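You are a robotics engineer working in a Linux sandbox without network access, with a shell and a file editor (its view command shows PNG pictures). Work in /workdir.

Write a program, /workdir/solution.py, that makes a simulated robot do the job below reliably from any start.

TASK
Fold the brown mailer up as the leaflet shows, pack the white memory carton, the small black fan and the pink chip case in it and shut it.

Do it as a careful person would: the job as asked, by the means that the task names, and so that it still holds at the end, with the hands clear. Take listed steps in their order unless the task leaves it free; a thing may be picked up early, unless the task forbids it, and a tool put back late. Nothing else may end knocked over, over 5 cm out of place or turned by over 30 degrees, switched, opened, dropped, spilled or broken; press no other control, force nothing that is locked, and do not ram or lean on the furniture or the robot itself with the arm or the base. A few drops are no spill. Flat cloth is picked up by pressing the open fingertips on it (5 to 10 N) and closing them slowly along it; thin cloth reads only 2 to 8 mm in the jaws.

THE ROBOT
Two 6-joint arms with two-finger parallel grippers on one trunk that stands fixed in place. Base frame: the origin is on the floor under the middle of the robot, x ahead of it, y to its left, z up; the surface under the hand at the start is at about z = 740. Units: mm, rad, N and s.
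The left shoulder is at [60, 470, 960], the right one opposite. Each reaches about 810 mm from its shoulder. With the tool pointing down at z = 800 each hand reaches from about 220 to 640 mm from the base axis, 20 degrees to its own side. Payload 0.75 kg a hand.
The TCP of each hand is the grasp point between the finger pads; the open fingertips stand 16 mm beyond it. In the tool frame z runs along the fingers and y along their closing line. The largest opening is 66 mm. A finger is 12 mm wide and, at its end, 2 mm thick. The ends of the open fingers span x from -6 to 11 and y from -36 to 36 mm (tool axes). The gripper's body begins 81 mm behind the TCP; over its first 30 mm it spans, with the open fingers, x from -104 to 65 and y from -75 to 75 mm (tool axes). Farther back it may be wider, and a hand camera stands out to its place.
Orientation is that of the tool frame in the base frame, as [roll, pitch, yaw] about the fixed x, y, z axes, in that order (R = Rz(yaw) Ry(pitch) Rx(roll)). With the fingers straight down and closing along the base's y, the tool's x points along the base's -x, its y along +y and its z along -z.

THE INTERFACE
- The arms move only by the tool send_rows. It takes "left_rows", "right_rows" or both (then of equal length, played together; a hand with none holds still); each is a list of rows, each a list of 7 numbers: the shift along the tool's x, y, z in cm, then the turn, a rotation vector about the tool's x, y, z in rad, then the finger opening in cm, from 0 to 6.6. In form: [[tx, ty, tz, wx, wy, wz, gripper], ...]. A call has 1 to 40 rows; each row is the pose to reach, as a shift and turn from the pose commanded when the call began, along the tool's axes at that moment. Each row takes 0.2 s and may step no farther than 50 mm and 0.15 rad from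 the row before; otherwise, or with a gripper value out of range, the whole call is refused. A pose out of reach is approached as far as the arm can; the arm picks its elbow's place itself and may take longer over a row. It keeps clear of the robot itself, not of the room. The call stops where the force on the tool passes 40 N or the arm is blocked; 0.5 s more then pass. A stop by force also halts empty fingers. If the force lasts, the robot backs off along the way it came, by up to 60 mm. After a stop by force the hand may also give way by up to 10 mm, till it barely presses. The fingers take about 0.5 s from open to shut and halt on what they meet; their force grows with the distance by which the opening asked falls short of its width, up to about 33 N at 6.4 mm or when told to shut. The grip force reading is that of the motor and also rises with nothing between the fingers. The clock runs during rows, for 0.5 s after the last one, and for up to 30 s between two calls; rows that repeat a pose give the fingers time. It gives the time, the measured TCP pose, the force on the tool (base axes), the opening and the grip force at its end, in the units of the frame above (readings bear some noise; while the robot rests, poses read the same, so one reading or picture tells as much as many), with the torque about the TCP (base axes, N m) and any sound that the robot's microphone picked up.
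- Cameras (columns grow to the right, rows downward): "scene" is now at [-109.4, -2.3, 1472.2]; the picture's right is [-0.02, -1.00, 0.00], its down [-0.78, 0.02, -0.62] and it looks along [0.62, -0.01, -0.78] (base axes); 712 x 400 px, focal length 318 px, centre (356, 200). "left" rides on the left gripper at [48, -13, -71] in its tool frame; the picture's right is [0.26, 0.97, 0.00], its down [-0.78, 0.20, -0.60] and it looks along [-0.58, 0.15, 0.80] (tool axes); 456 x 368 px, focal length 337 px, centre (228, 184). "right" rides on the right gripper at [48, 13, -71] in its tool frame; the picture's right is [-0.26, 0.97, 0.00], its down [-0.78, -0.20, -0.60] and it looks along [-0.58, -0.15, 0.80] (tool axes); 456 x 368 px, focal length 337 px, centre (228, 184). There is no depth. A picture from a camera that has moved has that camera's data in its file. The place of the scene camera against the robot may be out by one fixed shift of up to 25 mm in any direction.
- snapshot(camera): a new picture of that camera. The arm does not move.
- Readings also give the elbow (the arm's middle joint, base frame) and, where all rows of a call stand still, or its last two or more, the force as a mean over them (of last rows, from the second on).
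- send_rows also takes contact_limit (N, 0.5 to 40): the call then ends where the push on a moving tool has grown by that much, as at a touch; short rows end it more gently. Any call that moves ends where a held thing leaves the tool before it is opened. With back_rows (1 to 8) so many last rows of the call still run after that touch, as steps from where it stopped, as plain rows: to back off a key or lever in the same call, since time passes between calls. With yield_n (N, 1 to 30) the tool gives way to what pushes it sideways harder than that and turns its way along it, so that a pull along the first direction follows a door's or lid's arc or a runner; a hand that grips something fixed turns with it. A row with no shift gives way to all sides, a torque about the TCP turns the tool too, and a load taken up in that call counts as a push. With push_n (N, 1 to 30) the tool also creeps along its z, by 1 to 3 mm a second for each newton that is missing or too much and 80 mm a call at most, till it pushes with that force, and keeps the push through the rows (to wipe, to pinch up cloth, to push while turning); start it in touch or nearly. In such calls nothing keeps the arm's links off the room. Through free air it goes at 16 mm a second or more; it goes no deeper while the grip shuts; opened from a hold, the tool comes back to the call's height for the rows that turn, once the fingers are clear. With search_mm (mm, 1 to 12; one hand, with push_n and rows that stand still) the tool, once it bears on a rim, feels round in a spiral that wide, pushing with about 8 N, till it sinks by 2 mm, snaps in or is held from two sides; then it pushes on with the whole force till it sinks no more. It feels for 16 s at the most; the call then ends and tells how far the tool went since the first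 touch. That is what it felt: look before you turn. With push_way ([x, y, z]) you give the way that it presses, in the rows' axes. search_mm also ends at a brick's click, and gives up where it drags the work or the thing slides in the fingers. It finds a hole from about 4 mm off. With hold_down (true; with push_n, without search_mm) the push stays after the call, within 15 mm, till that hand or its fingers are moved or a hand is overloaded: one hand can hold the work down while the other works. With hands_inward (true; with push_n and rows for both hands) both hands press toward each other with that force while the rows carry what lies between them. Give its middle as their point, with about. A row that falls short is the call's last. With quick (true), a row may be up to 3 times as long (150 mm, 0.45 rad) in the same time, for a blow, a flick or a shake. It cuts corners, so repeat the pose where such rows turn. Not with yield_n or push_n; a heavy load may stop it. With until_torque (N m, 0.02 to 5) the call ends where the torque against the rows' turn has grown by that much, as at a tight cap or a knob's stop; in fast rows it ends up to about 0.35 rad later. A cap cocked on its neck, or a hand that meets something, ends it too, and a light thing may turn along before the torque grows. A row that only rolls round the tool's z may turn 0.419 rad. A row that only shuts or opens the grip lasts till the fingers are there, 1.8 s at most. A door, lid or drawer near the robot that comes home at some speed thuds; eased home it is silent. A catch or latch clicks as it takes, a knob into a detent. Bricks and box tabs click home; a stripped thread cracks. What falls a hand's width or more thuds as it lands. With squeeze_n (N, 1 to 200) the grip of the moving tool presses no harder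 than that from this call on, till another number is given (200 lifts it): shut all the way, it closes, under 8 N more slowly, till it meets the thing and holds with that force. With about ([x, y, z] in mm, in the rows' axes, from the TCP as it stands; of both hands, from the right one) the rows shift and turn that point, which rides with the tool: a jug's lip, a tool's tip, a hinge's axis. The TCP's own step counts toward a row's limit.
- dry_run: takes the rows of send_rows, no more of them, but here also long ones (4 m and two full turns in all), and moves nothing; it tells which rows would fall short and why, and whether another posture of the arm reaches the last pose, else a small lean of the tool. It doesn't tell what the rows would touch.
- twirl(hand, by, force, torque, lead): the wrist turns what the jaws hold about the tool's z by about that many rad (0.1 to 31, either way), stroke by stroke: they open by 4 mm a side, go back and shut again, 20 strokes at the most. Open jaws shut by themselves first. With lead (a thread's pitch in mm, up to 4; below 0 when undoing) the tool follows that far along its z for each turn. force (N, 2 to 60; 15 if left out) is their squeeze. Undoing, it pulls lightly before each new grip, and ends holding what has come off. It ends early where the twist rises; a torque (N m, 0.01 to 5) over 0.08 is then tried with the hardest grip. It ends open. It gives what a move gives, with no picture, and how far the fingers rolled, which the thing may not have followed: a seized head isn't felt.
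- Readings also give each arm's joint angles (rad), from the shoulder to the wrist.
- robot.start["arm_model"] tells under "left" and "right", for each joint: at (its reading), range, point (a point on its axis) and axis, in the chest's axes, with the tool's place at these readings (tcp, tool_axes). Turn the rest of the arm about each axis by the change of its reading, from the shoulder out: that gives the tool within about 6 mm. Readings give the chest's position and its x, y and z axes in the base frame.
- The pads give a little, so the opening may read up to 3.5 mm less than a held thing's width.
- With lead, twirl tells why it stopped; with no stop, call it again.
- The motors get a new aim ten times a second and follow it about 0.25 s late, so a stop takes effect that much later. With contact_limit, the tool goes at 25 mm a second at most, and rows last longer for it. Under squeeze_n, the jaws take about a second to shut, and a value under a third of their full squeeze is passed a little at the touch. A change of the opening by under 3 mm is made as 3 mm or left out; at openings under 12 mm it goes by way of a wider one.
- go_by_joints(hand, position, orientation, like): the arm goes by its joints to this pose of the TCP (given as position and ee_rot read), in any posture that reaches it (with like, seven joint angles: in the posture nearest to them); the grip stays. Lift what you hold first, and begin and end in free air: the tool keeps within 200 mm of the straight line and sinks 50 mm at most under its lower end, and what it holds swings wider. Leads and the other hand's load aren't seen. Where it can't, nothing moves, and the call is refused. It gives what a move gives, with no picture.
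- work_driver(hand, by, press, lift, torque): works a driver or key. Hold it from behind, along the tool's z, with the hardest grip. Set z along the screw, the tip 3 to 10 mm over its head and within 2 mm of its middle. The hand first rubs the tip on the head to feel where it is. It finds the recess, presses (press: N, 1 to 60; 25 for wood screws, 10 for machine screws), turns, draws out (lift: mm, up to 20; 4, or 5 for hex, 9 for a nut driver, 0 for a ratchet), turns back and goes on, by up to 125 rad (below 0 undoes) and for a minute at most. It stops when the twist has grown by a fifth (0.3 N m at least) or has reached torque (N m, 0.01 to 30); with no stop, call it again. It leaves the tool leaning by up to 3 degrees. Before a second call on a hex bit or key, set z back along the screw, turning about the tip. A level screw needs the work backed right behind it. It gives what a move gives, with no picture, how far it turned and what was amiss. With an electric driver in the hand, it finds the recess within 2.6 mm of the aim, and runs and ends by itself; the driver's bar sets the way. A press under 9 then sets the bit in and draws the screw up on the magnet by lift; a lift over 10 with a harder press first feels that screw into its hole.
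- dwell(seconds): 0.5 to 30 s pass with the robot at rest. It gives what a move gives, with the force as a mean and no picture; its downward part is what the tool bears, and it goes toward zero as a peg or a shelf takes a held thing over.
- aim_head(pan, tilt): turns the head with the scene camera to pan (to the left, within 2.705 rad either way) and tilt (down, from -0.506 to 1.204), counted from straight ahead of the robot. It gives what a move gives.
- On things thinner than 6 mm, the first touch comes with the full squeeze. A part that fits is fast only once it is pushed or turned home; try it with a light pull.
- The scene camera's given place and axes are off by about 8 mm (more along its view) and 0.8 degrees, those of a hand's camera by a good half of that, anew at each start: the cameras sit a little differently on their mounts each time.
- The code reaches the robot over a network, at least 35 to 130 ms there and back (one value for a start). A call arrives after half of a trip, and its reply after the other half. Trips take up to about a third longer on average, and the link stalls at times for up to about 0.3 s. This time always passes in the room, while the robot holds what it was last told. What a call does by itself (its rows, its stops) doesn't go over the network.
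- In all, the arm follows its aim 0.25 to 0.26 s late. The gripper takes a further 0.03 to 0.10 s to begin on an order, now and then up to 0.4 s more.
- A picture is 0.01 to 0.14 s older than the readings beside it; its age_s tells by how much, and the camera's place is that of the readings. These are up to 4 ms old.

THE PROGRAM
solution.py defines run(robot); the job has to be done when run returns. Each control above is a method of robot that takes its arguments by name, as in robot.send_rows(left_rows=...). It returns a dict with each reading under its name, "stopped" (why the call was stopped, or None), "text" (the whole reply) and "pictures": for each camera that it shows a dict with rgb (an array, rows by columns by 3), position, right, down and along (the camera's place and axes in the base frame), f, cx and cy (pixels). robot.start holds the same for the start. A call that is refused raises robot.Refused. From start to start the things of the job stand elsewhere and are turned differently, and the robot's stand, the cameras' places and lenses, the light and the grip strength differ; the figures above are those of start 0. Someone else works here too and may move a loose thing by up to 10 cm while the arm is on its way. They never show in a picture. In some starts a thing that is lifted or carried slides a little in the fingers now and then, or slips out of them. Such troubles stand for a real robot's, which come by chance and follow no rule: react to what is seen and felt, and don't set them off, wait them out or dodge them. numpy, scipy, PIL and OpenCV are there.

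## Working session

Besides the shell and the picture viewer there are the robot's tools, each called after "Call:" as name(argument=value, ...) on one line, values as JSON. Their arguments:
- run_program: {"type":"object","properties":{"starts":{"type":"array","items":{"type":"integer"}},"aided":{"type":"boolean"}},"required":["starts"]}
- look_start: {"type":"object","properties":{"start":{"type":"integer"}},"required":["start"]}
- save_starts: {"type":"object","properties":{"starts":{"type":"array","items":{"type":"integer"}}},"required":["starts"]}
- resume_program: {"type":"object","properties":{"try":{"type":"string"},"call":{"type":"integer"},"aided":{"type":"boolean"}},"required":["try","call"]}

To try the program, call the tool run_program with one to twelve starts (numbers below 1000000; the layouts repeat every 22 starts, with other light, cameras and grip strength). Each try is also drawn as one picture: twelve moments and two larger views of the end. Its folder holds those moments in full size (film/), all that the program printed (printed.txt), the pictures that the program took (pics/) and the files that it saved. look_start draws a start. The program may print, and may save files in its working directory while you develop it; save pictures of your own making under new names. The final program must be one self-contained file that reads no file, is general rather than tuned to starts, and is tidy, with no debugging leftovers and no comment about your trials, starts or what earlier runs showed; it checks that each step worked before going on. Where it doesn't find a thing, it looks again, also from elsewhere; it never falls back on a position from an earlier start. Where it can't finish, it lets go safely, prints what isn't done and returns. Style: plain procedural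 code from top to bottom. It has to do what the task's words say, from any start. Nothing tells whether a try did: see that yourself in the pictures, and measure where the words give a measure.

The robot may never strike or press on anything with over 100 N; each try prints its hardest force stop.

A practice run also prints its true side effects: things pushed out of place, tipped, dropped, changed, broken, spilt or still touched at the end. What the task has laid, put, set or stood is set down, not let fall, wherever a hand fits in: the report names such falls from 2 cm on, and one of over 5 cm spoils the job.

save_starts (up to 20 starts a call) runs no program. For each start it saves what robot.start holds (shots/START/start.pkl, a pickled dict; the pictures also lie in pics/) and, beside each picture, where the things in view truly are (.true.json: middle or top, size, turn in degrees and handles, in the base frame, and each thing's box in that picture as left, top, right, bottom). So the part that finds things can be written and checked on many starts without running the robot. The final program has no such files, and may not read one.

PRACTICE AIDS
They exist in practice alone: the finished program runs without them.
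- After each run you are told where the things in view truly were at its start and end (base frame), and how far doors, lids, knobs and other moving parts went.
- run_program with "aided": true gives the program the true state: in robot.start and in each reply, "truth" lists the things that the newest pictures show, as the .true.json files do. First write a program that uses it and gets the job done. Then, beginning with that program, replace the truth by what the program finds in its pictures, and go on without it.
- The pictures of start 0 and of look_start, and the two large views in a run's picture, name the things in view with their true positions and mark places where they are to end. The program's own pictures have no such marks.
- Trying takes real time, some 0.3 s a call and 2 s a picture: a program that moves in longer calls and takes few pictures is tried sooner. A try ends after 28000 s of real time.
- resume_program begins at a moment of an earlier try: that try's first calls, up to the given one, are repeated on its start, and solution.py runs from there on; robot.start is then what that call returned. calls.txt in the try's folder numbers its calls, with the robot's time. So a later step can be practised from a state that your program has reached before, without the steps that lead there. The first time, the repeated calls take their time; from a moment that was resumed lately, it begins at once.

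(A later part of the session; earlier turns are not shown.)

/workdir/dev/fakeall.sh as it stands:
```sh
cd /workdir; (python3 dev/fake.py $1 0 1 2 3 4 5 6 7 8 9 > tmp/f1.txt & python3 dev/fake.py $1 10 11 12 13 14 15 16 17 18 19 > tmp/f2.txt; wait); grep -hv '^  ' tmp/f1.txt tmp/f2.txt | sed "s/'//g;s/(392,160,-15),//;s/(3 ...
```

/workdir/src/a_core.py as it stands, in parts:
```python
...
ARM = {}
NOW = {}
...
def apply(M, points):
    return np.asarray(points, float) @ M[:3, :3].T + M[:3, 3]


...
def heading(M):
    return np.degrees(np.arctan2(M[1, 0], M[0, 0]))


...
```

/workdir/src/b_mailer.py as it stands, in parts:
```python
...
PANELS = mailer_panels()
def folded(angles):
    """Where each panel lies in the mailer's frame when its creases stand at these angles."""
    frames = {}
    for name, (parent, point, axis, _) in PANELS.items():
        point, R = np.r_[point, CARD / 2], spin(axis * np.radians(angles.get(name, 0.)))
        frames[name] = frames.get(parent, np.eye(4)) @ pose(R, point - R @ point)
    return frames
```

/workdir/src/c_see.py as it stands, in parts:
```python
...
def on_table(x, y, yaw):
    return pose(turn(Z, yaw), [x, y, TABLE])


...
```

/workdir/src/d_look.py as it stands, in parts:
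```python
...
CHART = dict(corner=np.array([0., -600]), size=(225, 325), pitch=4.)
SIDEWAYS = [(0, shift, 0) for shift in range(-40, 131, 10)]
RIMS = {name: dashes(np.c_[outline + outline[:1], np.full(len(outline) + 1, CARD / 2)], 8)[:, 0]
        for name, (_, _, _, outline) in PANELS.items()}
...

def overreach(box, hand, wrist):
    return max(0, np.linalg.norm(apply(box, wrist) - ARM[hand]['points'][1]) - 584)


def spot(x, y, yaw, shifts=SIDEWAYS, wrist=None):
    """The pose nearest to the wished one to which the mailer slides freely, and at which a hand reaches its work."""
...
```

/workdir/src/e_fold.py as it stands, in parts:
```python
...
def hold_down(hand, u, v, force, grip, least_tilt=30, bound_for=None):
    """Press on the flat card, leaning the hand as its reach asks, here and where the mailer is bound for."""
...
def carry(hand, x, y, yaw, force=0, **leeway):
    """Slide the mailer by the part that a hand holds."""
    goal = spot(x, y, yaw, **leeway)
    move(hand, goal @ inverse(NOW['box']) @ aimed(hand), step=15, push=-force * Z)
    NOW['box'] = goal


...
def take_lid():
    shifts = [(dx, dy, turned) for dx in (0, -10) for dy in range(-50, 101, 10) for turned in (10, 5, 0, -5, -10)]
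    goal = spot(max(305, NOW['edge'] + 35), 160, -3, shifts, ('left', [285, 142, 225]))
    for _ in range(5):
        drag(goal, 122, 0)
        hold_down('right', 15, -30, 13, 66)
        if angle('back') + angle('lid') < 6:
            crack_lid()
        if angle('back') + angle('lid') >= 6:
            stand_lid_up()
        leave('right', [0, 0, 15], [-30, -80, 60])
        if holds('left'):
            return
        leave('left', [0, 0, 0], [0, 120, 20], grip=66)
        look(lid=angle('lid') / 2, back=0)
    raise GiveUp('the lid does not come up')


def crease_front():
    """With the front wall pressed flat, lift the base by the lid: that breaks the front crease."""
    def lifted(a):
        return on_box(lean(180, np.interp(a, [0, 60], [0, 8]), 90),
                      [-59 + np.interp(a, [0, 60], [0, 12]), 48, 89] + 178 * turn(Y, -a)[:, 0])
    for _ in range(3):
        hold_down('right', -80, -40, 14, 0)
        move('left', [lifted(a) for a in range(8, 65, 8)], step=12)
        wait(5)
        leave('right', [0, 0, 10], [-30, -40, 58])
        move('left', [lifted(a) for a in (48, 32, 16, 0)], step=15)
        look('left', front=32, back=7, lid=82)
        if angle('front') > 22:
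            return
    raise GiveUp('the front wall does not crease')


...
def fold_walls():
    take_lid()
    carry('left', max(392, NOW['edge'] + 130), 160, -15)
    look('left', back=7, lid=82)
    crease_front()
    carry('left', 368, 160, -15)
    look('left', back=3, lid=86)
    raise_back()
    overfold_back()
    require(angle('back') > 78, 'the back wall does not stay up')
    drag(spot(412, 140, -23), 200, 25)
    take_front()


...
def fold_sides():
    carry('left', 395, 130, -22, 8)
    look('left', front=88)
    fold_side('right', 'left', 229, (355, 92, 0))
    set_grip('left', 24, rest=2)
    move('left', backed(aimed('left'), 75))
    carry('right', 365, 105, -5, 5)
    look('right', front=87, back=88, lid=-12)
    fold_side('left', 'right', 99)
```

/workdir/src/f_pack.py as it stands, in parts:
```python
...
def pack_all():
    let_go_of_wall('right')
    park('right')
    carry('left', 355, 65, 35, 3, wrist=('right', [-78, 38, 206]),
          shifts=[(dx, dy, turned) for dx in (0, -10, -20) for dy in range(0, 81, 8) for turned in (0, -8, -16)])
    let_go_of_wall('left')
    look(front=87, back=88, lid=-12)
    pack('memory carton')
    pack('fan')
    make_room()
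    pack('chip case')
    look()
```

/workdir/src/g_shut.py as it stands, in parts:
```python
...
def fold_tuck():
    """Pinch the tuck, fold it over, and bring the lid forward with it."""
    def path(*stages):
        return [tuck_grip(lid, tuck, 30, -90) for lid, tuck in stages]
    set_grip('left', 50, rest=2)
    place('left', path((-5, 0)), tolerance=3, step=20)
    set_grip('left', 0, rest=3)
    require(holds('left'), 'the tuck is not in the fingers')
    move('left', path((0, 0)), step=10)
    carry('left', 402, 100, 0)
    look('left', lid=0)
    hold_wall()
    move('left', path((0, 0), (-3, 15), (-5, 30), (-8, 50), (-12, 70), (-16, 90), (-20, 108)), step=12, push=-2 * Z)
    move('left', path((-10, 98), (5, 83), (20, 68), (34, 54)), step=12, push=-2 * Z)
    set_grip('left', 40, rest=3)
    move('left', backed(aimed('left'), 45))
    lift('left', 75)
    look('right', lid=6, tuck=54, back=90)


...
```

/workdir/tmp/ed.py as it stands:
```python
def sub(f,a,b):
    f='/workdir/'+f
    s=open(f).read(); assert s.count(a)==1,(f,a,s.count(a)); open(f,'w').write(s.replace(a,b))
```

```bash
cd /workdir && python3 - <<'E'
exec(open('/workdir/tmp/ed.py').read())
f='src/d_look.py'
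s=open(f).read(); a=s.index('def overreach(')
s=s[:a]+'''def spot(x, y, yaw, turns=(0,), **wrists):
    """The pose nearest to the wished one to which the mailer slides freely, and at which the wrists reach their work."""
    frames = folded(NOW['angles'])
    points = np.concatenate([apply(frames[name], RIMS[name]) for name in PANELS])
    points = points[points[:, 2] < 30]
    here = np.r_[NOW['box'][:2, 3], heading(NOW['box'])]

    def room(where):
        cells = (apply(on_table(*where), points)[:, :2] - CHART['corner']) / CHART['pitch']
        return map_coordinates(NOW['room'], cells.T[::-1], order=1, mode='nearest')

    def cost(shift):
        goal = np.add((x, y, yaw), shift)
        crowding = sum(np.maximum(8 * share - room(here + (goal - here) * share), 0).sum() for share in (.4, .7, 1))
        overreach = sum(max(0, np.linalg.norm(apply(on_table(*goal), wrist) - ARM[hand]['points'][1]) - 582)
                        for hand, wrist in wrists.items())
        return np.abs(shift) @ [4, 1, 4] + 3 * crowding + 100 * overreach
    shifts = [(dx, dy, turned) for dx in (0, -10, 10) for dy in range(-48, 121, 8) for turned in turns]
    return on_table(*np.add((x, y, yaw), min(shifts, key=cost)))
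'''
s=s.replace("SIDEWAYS = [(0, shift, 0) for shift in range(-40, 131, 10)]\n","")
open(f,'w').write(s)
f='src/e_fold.py'
sub(f,'''    shifts = [(dx, dy, turned) for dx in (0, -10) for dy in range(-50, 101, 10) for turned in (10, 5, 0, -5, -10)]
    goal = spot(max(305, NOW['edge'] + 35), 160, -3, shifts, ('left', [285, 142, 225]))
''','''    goal = spot(max(305, NOW['edge'] + 35), 160, -3, (10, 5, 0, -5, -10), left=[285, 142, 225])
''')
sub(f,"max(392, NOW['edge'] + 130), 160, -15)","max(396, NOW['edge'] + 130), 160, -15, turns=(0, -5, -10), right=[-97, -190, 145], left=[122, 48, 296])")
sub(f,"carry('left', 368, 160, -15)","carry('left', 368, 160, -8, turns=(0, -5, -10), right=[-37, -180, 145], left=[165, 48, 327])")
sub(f,"hold_down('right', -80, -40, 14, 0)","hold_down('right', -80, -52, 14, 0)")
sub(f,"spot(412, 140, -23)","spot(415, 140, -23, (0, -5, -10))")
sub(f,"carry('left', 395, 130, -22, 8)","carry('left', 400, 130, -22, 8, turns=(0, -4, -8, -12), right=[4, -167, 198])")
sub('src/f_pack.py','''355, 65, 35, 3, wrist=('right', [-78, 38, 206]),
          shifts=[(dx, dy, turned) for dx in (0, -10, -20) for dy in range(0, 81, 8) for turned in (0, -8, -16)])''','''352, 58, 27, 3, turns=(0, -6, -12), right=[-78, 42, 206])''')
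sub('src/g_shut.py',"402, 100, 0","408, 100, 0")
s=open('dev/fakeall.sh').read(); import re
s=re.sub(r'sed "s/\'//g;.*?"','sed "s/\'//g;s/(396,160,-15),//;s/(368,160,-8),//;s/(415,140,-23),//;s/(400,130,-22),//;s/(355,92,0),//;s/(365,105,-5),//;s/(352,58,27),//;s/,(360,85,-5)//;s/,(408,100,0)//;s/(305,160,-3),//"',s); open('dev/fakeall.sh','w').write(s)
E
bash dev/fakeall.sh -r | cut -c1-170
```

```text
0 t 722 [240,(305,184,-3),(396,184,-15),(368,184,-8),(415,180,-23),(400,178,-22),(352,66,27),(m,13,0),(f,23,1),(c,8,0)]
1 t 679 [243,(m,8,0),(f,18,0),(c,8,0)]
2 t 719 [276,(311,160,-3),(406,160,-15),(m,8,0),(f,18,2),(c,8,0)]
3 t 702 [240,(m,13,0),(f,18,0),(c,13,0)]
4 t 709 [246,(m,8,0),(f,18,0),(c,8,0)]
5 t 698 [243,(m,13,0),(f,18,0),(c,13,0)]
6 t 698 [246,(m,8,0),(f,18,0),(c,8,0)]
7 t 681 [240,(415,148,-23),(m,8,0),(f,18,0),(c,8,0)]
8 t 705 [240,(m,8,0),(f,18,0),(c,23,0)]
GIVEUP a place is out of reach of the right hand [fold_sides, fold_side, roll_side, move, travel, travel]
9 t 307 [243,(305,176,-3),(396,208,-25),(368,224,-8),(415,172,-33),(400,170,-30),(355,132,0)]
10 t 695 [243,(m,8,0),(f,18,2),(c,8,0)]
11 t 676 [240,(m,8,0),(f,18,0),(c,8,0)]
GIVEUP a place is out of reach of the left hand [fold_walls, take_lid, stand_lid_up, place, move, travel, travel]
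12 t 75 [240,(305,120,-3)]
13 t 702 [243,(400,138,-22),(m,8,0),(f,18,0),(c,8,0)]
14 t 700 [285,(320,160,-3),(415,160,-15),(m,8,0),(f,18,0),(c,8,0)]
15 t 699 [240,(m,13,0),(f,13,0),(c,13,0)]
16 t 715 [243,(305,208,-3),(396,224,-15),(368,224,-8),(415,172,-33),(400,154,-34),(355,108,0),(342,74,27),(m,8,0),(f,18,0),(c,8,0),(360,101,-5)]
17 t 702 [243,(m,8,0),(f,18,0),(c,8,0)]
GIVEUP a place is out of reach of the right hand [fold_sides, fold_side, fold_back_ear, swing]
18 t 226 [246,(396,176,-15),(368,176,-8),(415,140,-28),(400,130,-26)]
19 t 704 [243,(305,128,-3),(415,124,-23),(m,8,0),(f,18,0),(c,8,0)]
crease_front<fold_walls<do_job right plate 2:  9 5
crease_front<fold_walls<do_job right table 1:  29
drag<drag<take_lid right table 2:  28 19
fold_back_ear<fold_side<fold_sides left table 17:  29 29 29 29 29 29 29
fold_back_ear<fold_side<fold_sides right limit 2:  q4 q4
fold_back_ear<fold_side<fold_sides right plate 2:  6 5
fold_back_ear<fold_side<fold_sides right table 18:  23 27 27 27 27 27 27
fold_front_ear<fold_side<fold_sides right plate 7:  14 14 14 0 14 -4 2
pack<pack_all<do_job right plate 6:  8 10 9 10 10 12
pick<pack<pack_all right plate 1:  9
press<hold_down<crease_front right plate 1:  13
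press<hold_down<crease_front right table 2:  24 19
press<hold_down<drag right table 2:  28 19
press<hold_down<raise_back right table 2:  19 19
press<hold_down<take_lid right table 1:  28
set_grip<pack<pack_all right plate 5:  8 10 9 10 10
set_grip<pick<pack right plate 1:  9
take_front<fold_walls<do_job left jump 18:  0.54 0.58 0.58 0.51 0.60 0.51 0.58
```

```bash
cd /workdir; wc -l src/*.py dev/*.py; cat src/a_core.py
```

```text
   335 src/a_core.py
    47 src/b_mailer.py
   249 src/c_see.py
    64 src/d_look.py
   346 src/e_fold.py
   128 src/f_pack.py
   108 src/g_shut.py
    16 dev/cal.py
    23 dev/cal2.py
    42 dev/dbg.py
    17 dev/e1.py
    13 dev/e10.py
    14 dev/e11.py
    14 dev/e12.py
    18 dev/e13.py
    25 dev/e14.py
    18 dev/e15.py
    11 dev/e16.py
    14 dev/e17.py
    15 dev/e18.py
    15 dev/e19.py
    22 dev/e2.py
    29 dev/e20.py
    15 dev/e21.py
    10 dev/e22.py
    24 dev/e23.py
    22 dev/e24.py
    24 dev/e25.py
    30 dev/e3.py
    15 dev/e4.py
    31 dev/e5.py
    11 dev/e6.py
    14 dev/e7.py
    12 dev/e8.py
    15 dev/e9.py
    15 dev/env.py
    78 dev/fake.py
    38 dev/fitlead.py
    64 dev/fitout.py
    84 dev/geo.py
    89 dev/h2.py
    17 dev/ident.py
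    29 dev/ident2.py
    99 dev/lib0.py
    79 dev/lib1.py
    44 dev/looks.py
     9 dev/mk.py
    18 dev/mont.py
    55 dev/p1.py
    40 dev/p2.py
     9 dev/p3.py
    19 dev/rect.py
    19 dev/s0.py
    43 dev/vis0.py
  2654 total
"""Fold the brown mailer, pack the carton, the fan and the chip case in it, and shut it."""
import cv2
import numpy as np
from scipy.ndimage import map_coordinates
from scipy.optimize import least_squares
from scipy.spatial.transform import Rotation

HANDS = ('left', 'right')
SIDES = {'left': 1, 'right': -1}
TABLE = 740.
X, Y, Z = np.eye(3)
DOWN = np.diag([-1., 1, -1])
TIP = np.array([3., 0, 16])
JOINTS = [0, 1, 3, 4, 5, 6]
STIFFNESS = np.array([125., 260, 230, 42, 60, 17])

ARM = {}
NOW = {}


class GiveUp(Exception):
    """A step cannot be done."""


# ---------------------------------------------------------------- poses

def unit(v):
    return np.asarray(v, float) / np.linalg.norm(v)


def spin(vector):
    return cv2.Rodrigues(np.asarray(vector, float))[0]


def turn(axis, degrees):
    return spin(unit(axis) * np.radians(degrees))


def turn_vector(R):
    return Rotation.from_matrix(R).as_rotvec()


def pose(R, p):
    M = np.eye(4)
    M[:3, :3], M[:3, 3] = R, p
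    return M


def inverse(M):
    return pose(M[:3, :3].T, -M[:3, :3].T @ M[:3, 3])


def apply(M, points):
    return np.asarray(points, float) @ M[:3, :3].T + M[:3, 3]


def squared_up(R):
    U, _, V = np.linalg.svd(R)
    return U @ V


def camera_pose(shot):
    return pose(squared_up(np.array([shot['right'], shot['down'], shot['along']]).T), shot['position'])


def heading(M):
    return np.degrees(np.arctan2(M[1, 0], M[0, 0]))


def wrapped(degrees):
    return (degrees + 180) % 360 - 180


def lean(azimuth, tilt, yaw):
    """Fingers down and closing along the y axis turned by yaw, then tilted to point toward the azimuth."""
    return turn(turn(Z, azimuth)[:, 1], -tilt) @ turn(Z, yaw) @ DOWN


def at(R, p, point=TIP):
    """The tool pose that puts a point of the tool at p."""
    return pose(R, np.asarray(p, float) - R @ np.asarray(point, float))


# ---------------------------------------------------------------- kinematics

def chain(hand, q):
    arm, A, points, axes = ARM[hand], np.eye(4), [], []
    for point, axis, angle in zip(arm['points'], arm['axes'], q - arm['zero']):
        points.append(A[:3, :3] @ point + A[:3, 3])
        axes.append(A[:3, :3] @ axis)
        R = spin(axis * angle)
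        A = A @ pose(R, point - R @ point)
    return A @ arm['tool'], np.array(points), np.array(axes)


def forward(hand, q):
    return chain(hand, q)[0]


def jacobian(hand, q):
    M, points, axes = chain(hand, q)
    return M, np.vstack([np.cross(axes, M[:3, 3] - points).T, axes.T])


def solve(hand, goal, q, margin=.03, calm=0.):
    """Joint angles near q for a pose, and how far they miss it (mm). Calm keeps a straight wrist from spinning."""
    low, high = ARM[hand]['range'].T
    start, stay = q, np.array([0, 0, 0, calm, 0, calm]) ** 2
    for _ in range(40):
        M, J = jacobian(hand, q)
        J[3:] *= 50
        error = np.r_[goal[:3, 3] - M[:3, 3], 50 * turn_vector(goal[:3, :3] @ M[:3, :3].T)]
        step = np.linalg.solve(J.T @ J + np.diag(stay + 4), J.T @ error + stay * (start - q))
        if np.abs(step).max() < 3e-5:
            break
        q = np.clip(q + step * min(1, .3 / np.abs(step).max()), low + margin, high - margin)
    return q, np.linalg.norm(error)


def joints(hand):
    return ARM[hand]['q'] + ARM[hand]['offset']


def tool(hand):
    return forward(hand, joints(hand))


def aimed(hand):
    return forward(hand, ARM[hand]['aim'])


def tip(hand, point=TIP):
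    return apply(tool(hand), point)


# ---------------------------------------------------------------- moving

def take_readings(reply):
    NOW['reply'] = reply
    for hand in HANDS:
        arm = ARM[hand]
        arm['read'] = pose(Rotation.from_euler('xyz', reply[hand + '_ee_rot']).as_matrix(), reply[hand + '_position'])
        arm['q'] = solve(hand, arm['read'], np.array(reply[hand + '_joint angles'])[JOINTS], -.1)[0]
        arm['width'] = reply[hand + '_gripper_width']


def connect(robot, start):
    NOW.update(robot=robot)
    for hand in HANDS:
        model = start['arm_model'][hand]
        chest = np.array(start['chest position']).round(-1)
        ARM[hand] = dict(
            zero=np.array(model['at'])[JOINTS], range=np.array(model['range'])[JOINTS],
            points=np.array(model['point'])[JOINTS] + chest, axes=[unit(model['axis'][j]) for j in JOINTS],
            tool=pose(squared_up(np.array(model['tool_axes']).T), np.array(model['tcp']) + chest),
            offset=np.zeros(6), bias=np.zeros(6), way=np.zeros(6), grip=66., adrift=True)
    take_readings(start)
    for hand, arm in ARM.items():
        arm.update(command=arm['read'], aim=arm['q'], mount=inverse(arm['read']) @ camera_pose(start['pictures'][hand]))


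def lead(hand, q, way, push):
    """How far the command must lead the joints against their sag, their friction and a force at the fingertips."""
    sag = np.radians([0, .05 + .8 * q[1], -.1, 0, .1, 0])
    friction = np.radians([.14, .8 + .5 * q[1], .3, .2, .22, .2])
    M, J = jacobian(hand, q)
    torque = J.T @ np.r_[push, np.cross(M[:3, :3] @ TIP, push)] / 1000
    return friction * way - sag + ARM[hand]['bias'] + torque / STIFFNESS


def between(A, B, share):
    R = A[:3, :3] @ spin(turn_vector(A[:3, :3].T @ B[:3, :3]) * share)
    return at(R, apply(A, TIP) * (1 - share) + apply(B, TIP) * share)


def steps_between(A, B, step):
    far = np.linalg.norm(apply(A, TIP) - apply(B, TIP)) / step
    return int(max(far, np.linalg.norm(turn_vector(A[:3, :3].T @ B[:3, :3])) / min(.135, step / 120))) + 1


def send(commands, **options):
    """Play lists of commanded poses, 40 rows at a time; False if the robot stopped early."""
    for first in range(0, max(map(len, commands.values())), 40):
        rows = {}
        for hand, poses in commands.items():
            back = inverse(ARM[hand]['command'])
            rows[hand + '_rows'] = [
                [*map(float, (back @ M)[:3, 3] / 10), *map(float, turn_vector((back @ M)[:3, :3])),
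                 float(ARM[hand]['grip'] / 10)] for M in poses[first:first + 40]]
        reply = NOW['robot'].send_rows(**rows, **options)
        take_readings(reply)
        for hand, poses in commands.items():
            ARM[hand]['command'] = poses[first:first + 40][-1]
            ARM[hand]['adrift'] |= 'short by' in reply['text']
        if reply['stopped']:
            for hand, arm in ARM.items():
                if hand in commands or hand + ' hand' in reply['stopped']:
                    arm.update(command=arm['read'], aim=joints(hand), adrift=True)
            return False
    return True


def anchor(hand):
    """Rows count from the robot's own commanded pose: make it the one kept here. Needs free air."""
    arm = ARM[hand]
    try:
        take_readings(NOW['robot'].go_by_joints(
            hand=hand, position=arm['command'][:3, 3].tolist(), like=list(NOW['reply'][hand + '_joint angles']),
            orientation=Rotation.from_matrix(arm['command'][:3, :3]).as_euler('xyz').tolist()))
        arm['adrift'] = False
    except NOW['robot'].Refused:
        pass


def in_small_steps(commands, step=45.):
    """Put rows between commanded poses that lie too far apart for one row."""
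    hands = list(commands)
    result = {hand: [] for hand in hands}
    last = {hand: ARM[hand]['command'] for hand in hands}
    for row in zip(*commands.values()):
        count = 1 + int(max(max(np.linalg.norm(M[:3, 3] - last[hand][:3, 3]) / step,
                                np.linalg.norm(turn_vector(M[:3, :3] @ last[hand][:3, :3].T)) / .14)
                            for hand, M in zip(hands, row)))
        for hand, M in zip(hands, row):
            result[hand] += [between(last[hand], M, (i + 1) / count) for i in range(count)]
            last[hand] = M
    return result


def travel(paths, step=25., push=None, rest=1, **options):
    """Lead the true tools of one or both hands through equally many poses, on from their last aims."""
    poses = {hand: [aimed(hand)] for hand in paths}
    for goals in zip(*paths.values()):
        count = max(steps_between(poses[hand][-1], goal, step) for hand, goal in zip(paths, goals))
        for hand, goal in zip(paths, goals):
            poses[hand] += [between(poses[hand][-1], goal, (i + 1) / count) for i in range(count)]
    commands = {}
    for hand in paths:
        arm, commands[hand] = ARM[hand], []
        q = arm['aim']
        force = np.asarray((push or {}).get(hand, np.zeros(3)), float)
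        for goal in poses[hand][1:]:
            last, (q, miss) = q, solve(hand, goal, q, calm=6)
            if miss > 12:
                raise GiveUp('a place is out of reach of the %s hand' % hand)
            arm['way'] = np.clip(arm['way'] + (q - last) / np.radians(.12), -1, 1)
            commands[hand].append(forward(hand, q - arm['offset'] + lead(hand, q, arm['way'], force)))
        commands[hand] += commands[hand][-1:] * rest
        arm['aim'] = q
    return send(in_small_steps(commands, min(45., 1.6 * step)), **options)


def move(hand, path, grip=None, push=None, **options):
    if grip is not None:
        ARM[hand]['grip'] = grip
    return travel({hand: path if isinstance(path, list) else [path]},
                  push=None if push is None else {hand: push}, **options)


def place(hand, path, tolerance=1., tries=4, **options):
    """Move through free air and correct until the fingertips are at the last pose."""
    goal = path[-1] if isinstance(path, list) else path
    move(hand, path, **options)
    for _ in range(tries):
        if np.linalg.norm(tip(hand) - apply(goal, TIP)) < tolerance:
            break
        arm = ARM[hand]
        arm['bias'] = np.clip(arm['bias'] + .5 * (arm['aim'] - joints(hand)), -.015, .015)
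        arm['aim'] = joints(hand)
        move(hand, goal, rest=0)
    return np.linalg.norm(tip(hand) - apply(goal, TIP))


def posture_for(hand, path):
    """The joint angles at the first pose from which the arm follows the whole path best, and its miss (mm)."""
    low, high = ARM[hand]['range'].T
    poses = [between(A, B, share) for A, B in zip(path, path[1:]) for share in np.linspace(0, 1, steps_between(A, B, 30) + 1)[1:]]
    found = []
    for roll in (-2.2, -.7, .7, 2.2):
        first, miss = solve(hand, path[0], np.r_[.8, .5, 1.4, 0, 1.2, roll])
        if any(np.abs(first - other).max() < .05 for _, _, other in found):
            continue
        q, room = first, min(1, *(first - low), *(high - first))
        for goal in poses:
            q, error = solve(hand, goal, q, calm=6)
            miss, room = max(miss, error), min(room, *(q - low), *(high - q))
        miss += 50 * max(0, .12 - room)
        found.append((round(miss / 2) - room + .6 * (first[4] < 0), miss, first))
    _, miss, first = min(found, key=lambda entry: entry[0])
    return first, miss


def swing(hand, goal, ahead=(), grip=None, **options):
    """Go by the joints through free air, into the posture that suits the poses ahead."""
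    arm = ARM[hand]
    q, miss = posture_for(hand, [goal, *ahead])
    if miss > 12:
        raise GiveUp('a place is out of reach of the %s hand' % hand)
    if np.abs(q - arm['aim']).max() < .03 and grip in (None, arm['grip']):
        return
    arm['bias'] = np.zeros(6)
    count = int(np.abs((q - arm['aim']) / [.07, .07, .09, .12, .12, .12]).max()) + 1
    move(hand, [forward(hand, arm['aim'] + (q - arm['aim']) * (i + 1) / count) for i in range(count)],
         grip, step=40, **options)
    if arm['adrift']:
        anchor(hand)


def set_grip(hand, width, rest=1, **options):
    ARM[hand]['grip'] = width
    return send({hand: [ARM[hand]['command']] * rest}, **options)


def wait(seconds):
    take_readings(NOW['robot'].dwell(seconds=seconds))


def raised(M, height):
    return pose(np.eye(3), height * Z) @ M


def lift(hand, height, **options):
    return move(hand, raised(aimed(hand), height), **options)


def backed(M, distance):
    """A tool pose drawn back along the fingers."""
    return M @ pose(np.eye(3), -Z * distance)


def unload(hand):
    """Take the push off a fingertip that rests on something, so that it is about to rise."""
    arm, q = ARM[hand], joints(hand)
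    arm['way'] = np.clip(np.linalg.solve(jacobian(hand, q)[1], np.r_[Z, 0, 0, 0]) / np.radians(.03), -1, 1)
    send(in_small_steps({hand: [forward(hand, arm['q'] + lead(hand, q, arm['way'], np.zeros(3)))]}))
```

```bash
cd /workdir; cat src/b_mailer.py src/d_look.py
```

```text
# ---------------------------------------------------------------- the mailer
# Its frame: origin under the middle of the base, u (x) toward the lid, v (y) to the left.

CARD = 2.6


def mirrored(half):
    return half + [(u, -v) for u, v in half[::-1]]


def mailer_panels():
    """For each panel: its parent, a point and the axis of its crease, and its outline in the flat blank."""
    panels = {
        'base': (None, (0, 0), X, mirrored([(-59, 98.2), (59, 98.2)])),
        'front': ('base', (-59, 0), Y, mirrored(
            [(-111.5, 3), (-114.5, 7.5), (-122, 10.5), (-122, 95.5), (-59, 95.5)])),
        'back': ('base', (59, 0), -Y, mirrored([(59, 95.5), (121.9, 95.5)])),
        'lid': ('back', (121.9, 0), -Y, mirrored([(121.9, 87.6), (236.1, 87.6)])),
        'tuck': ('lid', (236.1, 0), -Y, mirrored(
            [(236.1, 82.5), (273, 82.5), (283, 79.7), (290.7, 72.3), (293.7, 61.5)]))}
    ear = [(62.3, 95.5), (62.3, 149.8), (104, 149.8), (119, 123), (119, 95.5)]
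    sides = {
        'front ear': ('front', 95, [(-u, v) for u, v in ear[::-1]]),
        'back ear': ('back', 95, ear),
        'wing': ('lid', 87.3, [(124.8, 87.6), (129.2, 104.6), (144.8, 122.7), (172.4, 141), (211.3, 141), (229.5, 87.6)]),
        'outer': ('base', 98.25, [(-60.5, 98.2), (-60.5, 161.4), (60.5, 161.4), (60.5, 98.2)]),
        'top': ('outer', 161.4, [(-56.5, 161.4), (-56.5, 168.1), (56.5, 168.1), (56.5, 161.4)]),
        'inner': ('top', 168.1, [(-56.5, 168.1), (-53.2, 229.2), (-42, 229.2), (-40, 231.6), (-22, 231.6), (-20, 229.2),
                                 (20, 229.2), (22, 231.6), (40, 231.6), (42, 229.2), (53.2, 229.2), (56.5, 168.1)])}
    for side, sign in SIDES.items():
        for name, (parent, v, outline) in sides.items():
            panels[side + ' ' + name] = (parent if parent in panels else side + ' ' + parent, (0, sign * v), sign * X,
                                         [(a, sign * b) for a, b in outline[::sign]])
    return panels


PANELS = mailer_panels()


def folded(angles):
    """Where each panel lies in the mailer's frame when its creases stand at these angles."""
    frames = {}
    for name, (parent, point, axis, _) in PANELS.items():
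        point, R = np.r_[point, CARD / 2], spin(axis * np.radians(angles.get(name, 0.)))
        frames[name] = frames.get(parent, np.eye(4)) @ pose(R, point - R @ point)
    return frames

# ---------------------------------------------------------------- following the mailer

def track(views, doubtful):
    raise GiveUp('no tracker')


def look(holder=None, **expected):
    """Bring the mailer's pose and its creases up to date; the creases just worked on come with their likely angles."""
    expected = {name.replace('_', ' '): angle for name, angle in expected.items()}
    NOW['angles'].update(expected)
    for hand in HANDS:
        if hand != holder:
            park(hand)
    views = [picture(camera) for camera in SEATS]
    track(views, list(expected))
    chart_obstacles(views[-1])


def angle(name):
    return NOW['angles'].get(name, 0.)


# ---------------------------------------------------------------- room on the table

CHART = dict(corner=np.array([0., -600]), size=(225, 325), pitch=4.)
RIMS = {name: dashes(np.c_[outline + outline[:1], np.full(len(outline) + 1, CARD / 2)], 8)[:, 0]
        for name, (_, _, _, outline) in PANELS.items()}


def chart_obstacles(scene):
    """Keep a map of the distance to the blue things on the table: the board and the cloth."""
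    chart = from_above(scene, scene['tint'] < -.18, z=TABLE + 8, **CHART)
    _, patches, sizes, _ = cv2.connectedComponentsWithStats((chart > .5).astype(np.uint8))
    chart = (patches > 0) & (sizes[patches, cv2.CC_STAT_AREA] > 200)
    NOW['blue'] = NOW.get('blue', chart) | chart
    NOW['room'] = cv2.distanceTransform((~NOW['blue']).astype(np.uint8), cv2.DIST_L2, 5) * CHART['pitch']


def near_edge(scene):
    """How far ahead of the robot the table is seen to begin."""
    lit = from_above(scene, scene['bright'], (150, -150), (70, 130), 3, TABLE).mean(0)
    return 150 + 3 * np.flatnonzero(np.r_[0, lit] < .5)[-1]


def spot(x, y, yaw, turns=(0,), **wrists):
    """The pose nearest to the wished one to which the mailer slides freely, and at which the wrists reach their work."""
    frames = folded(NOW['angles'])
    points = np.concatenate([apply(frames[name], RIMS[name]) for name in PANELS])
    points = points[points[:, 2] < 30]
    here = np.r_[NOW['box'][:2, 3], heading(NOW['box'])]

    def room(where):
        cells = (apply(on_table(*where), points)[:, :2] - CHART['corner']) / CHART['pitch']
        return map_coordinates(NOW['room'], cells.T[::-1], order=1, mode='nearest')

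    def cost(shift):
        goal = np.add((x, y, yaw), shift)
        crowding = sum(np.maximum(8 * share - room(here + (goal - here) * share), 0).sum() for share in (.4, .7, 1))
        overreach = sum(max(0, np.linalg.norm(apply(on_table(*goal), wrist) - ARM[hand]['points'][1]) - 582)
                        for hand, wrist in wrists.items())
        return np.abs(shift) @ [4, 1, 4] + 3 * crowding + 100 * overreach
    shifts = [(dx, dy, turned) for dx in (0, -10, 10) for dy in range(-48, 121, 8) for turned in turns]
    return on_table(*np.add((x, y, yaw), min(shifts, key=cost)))
```

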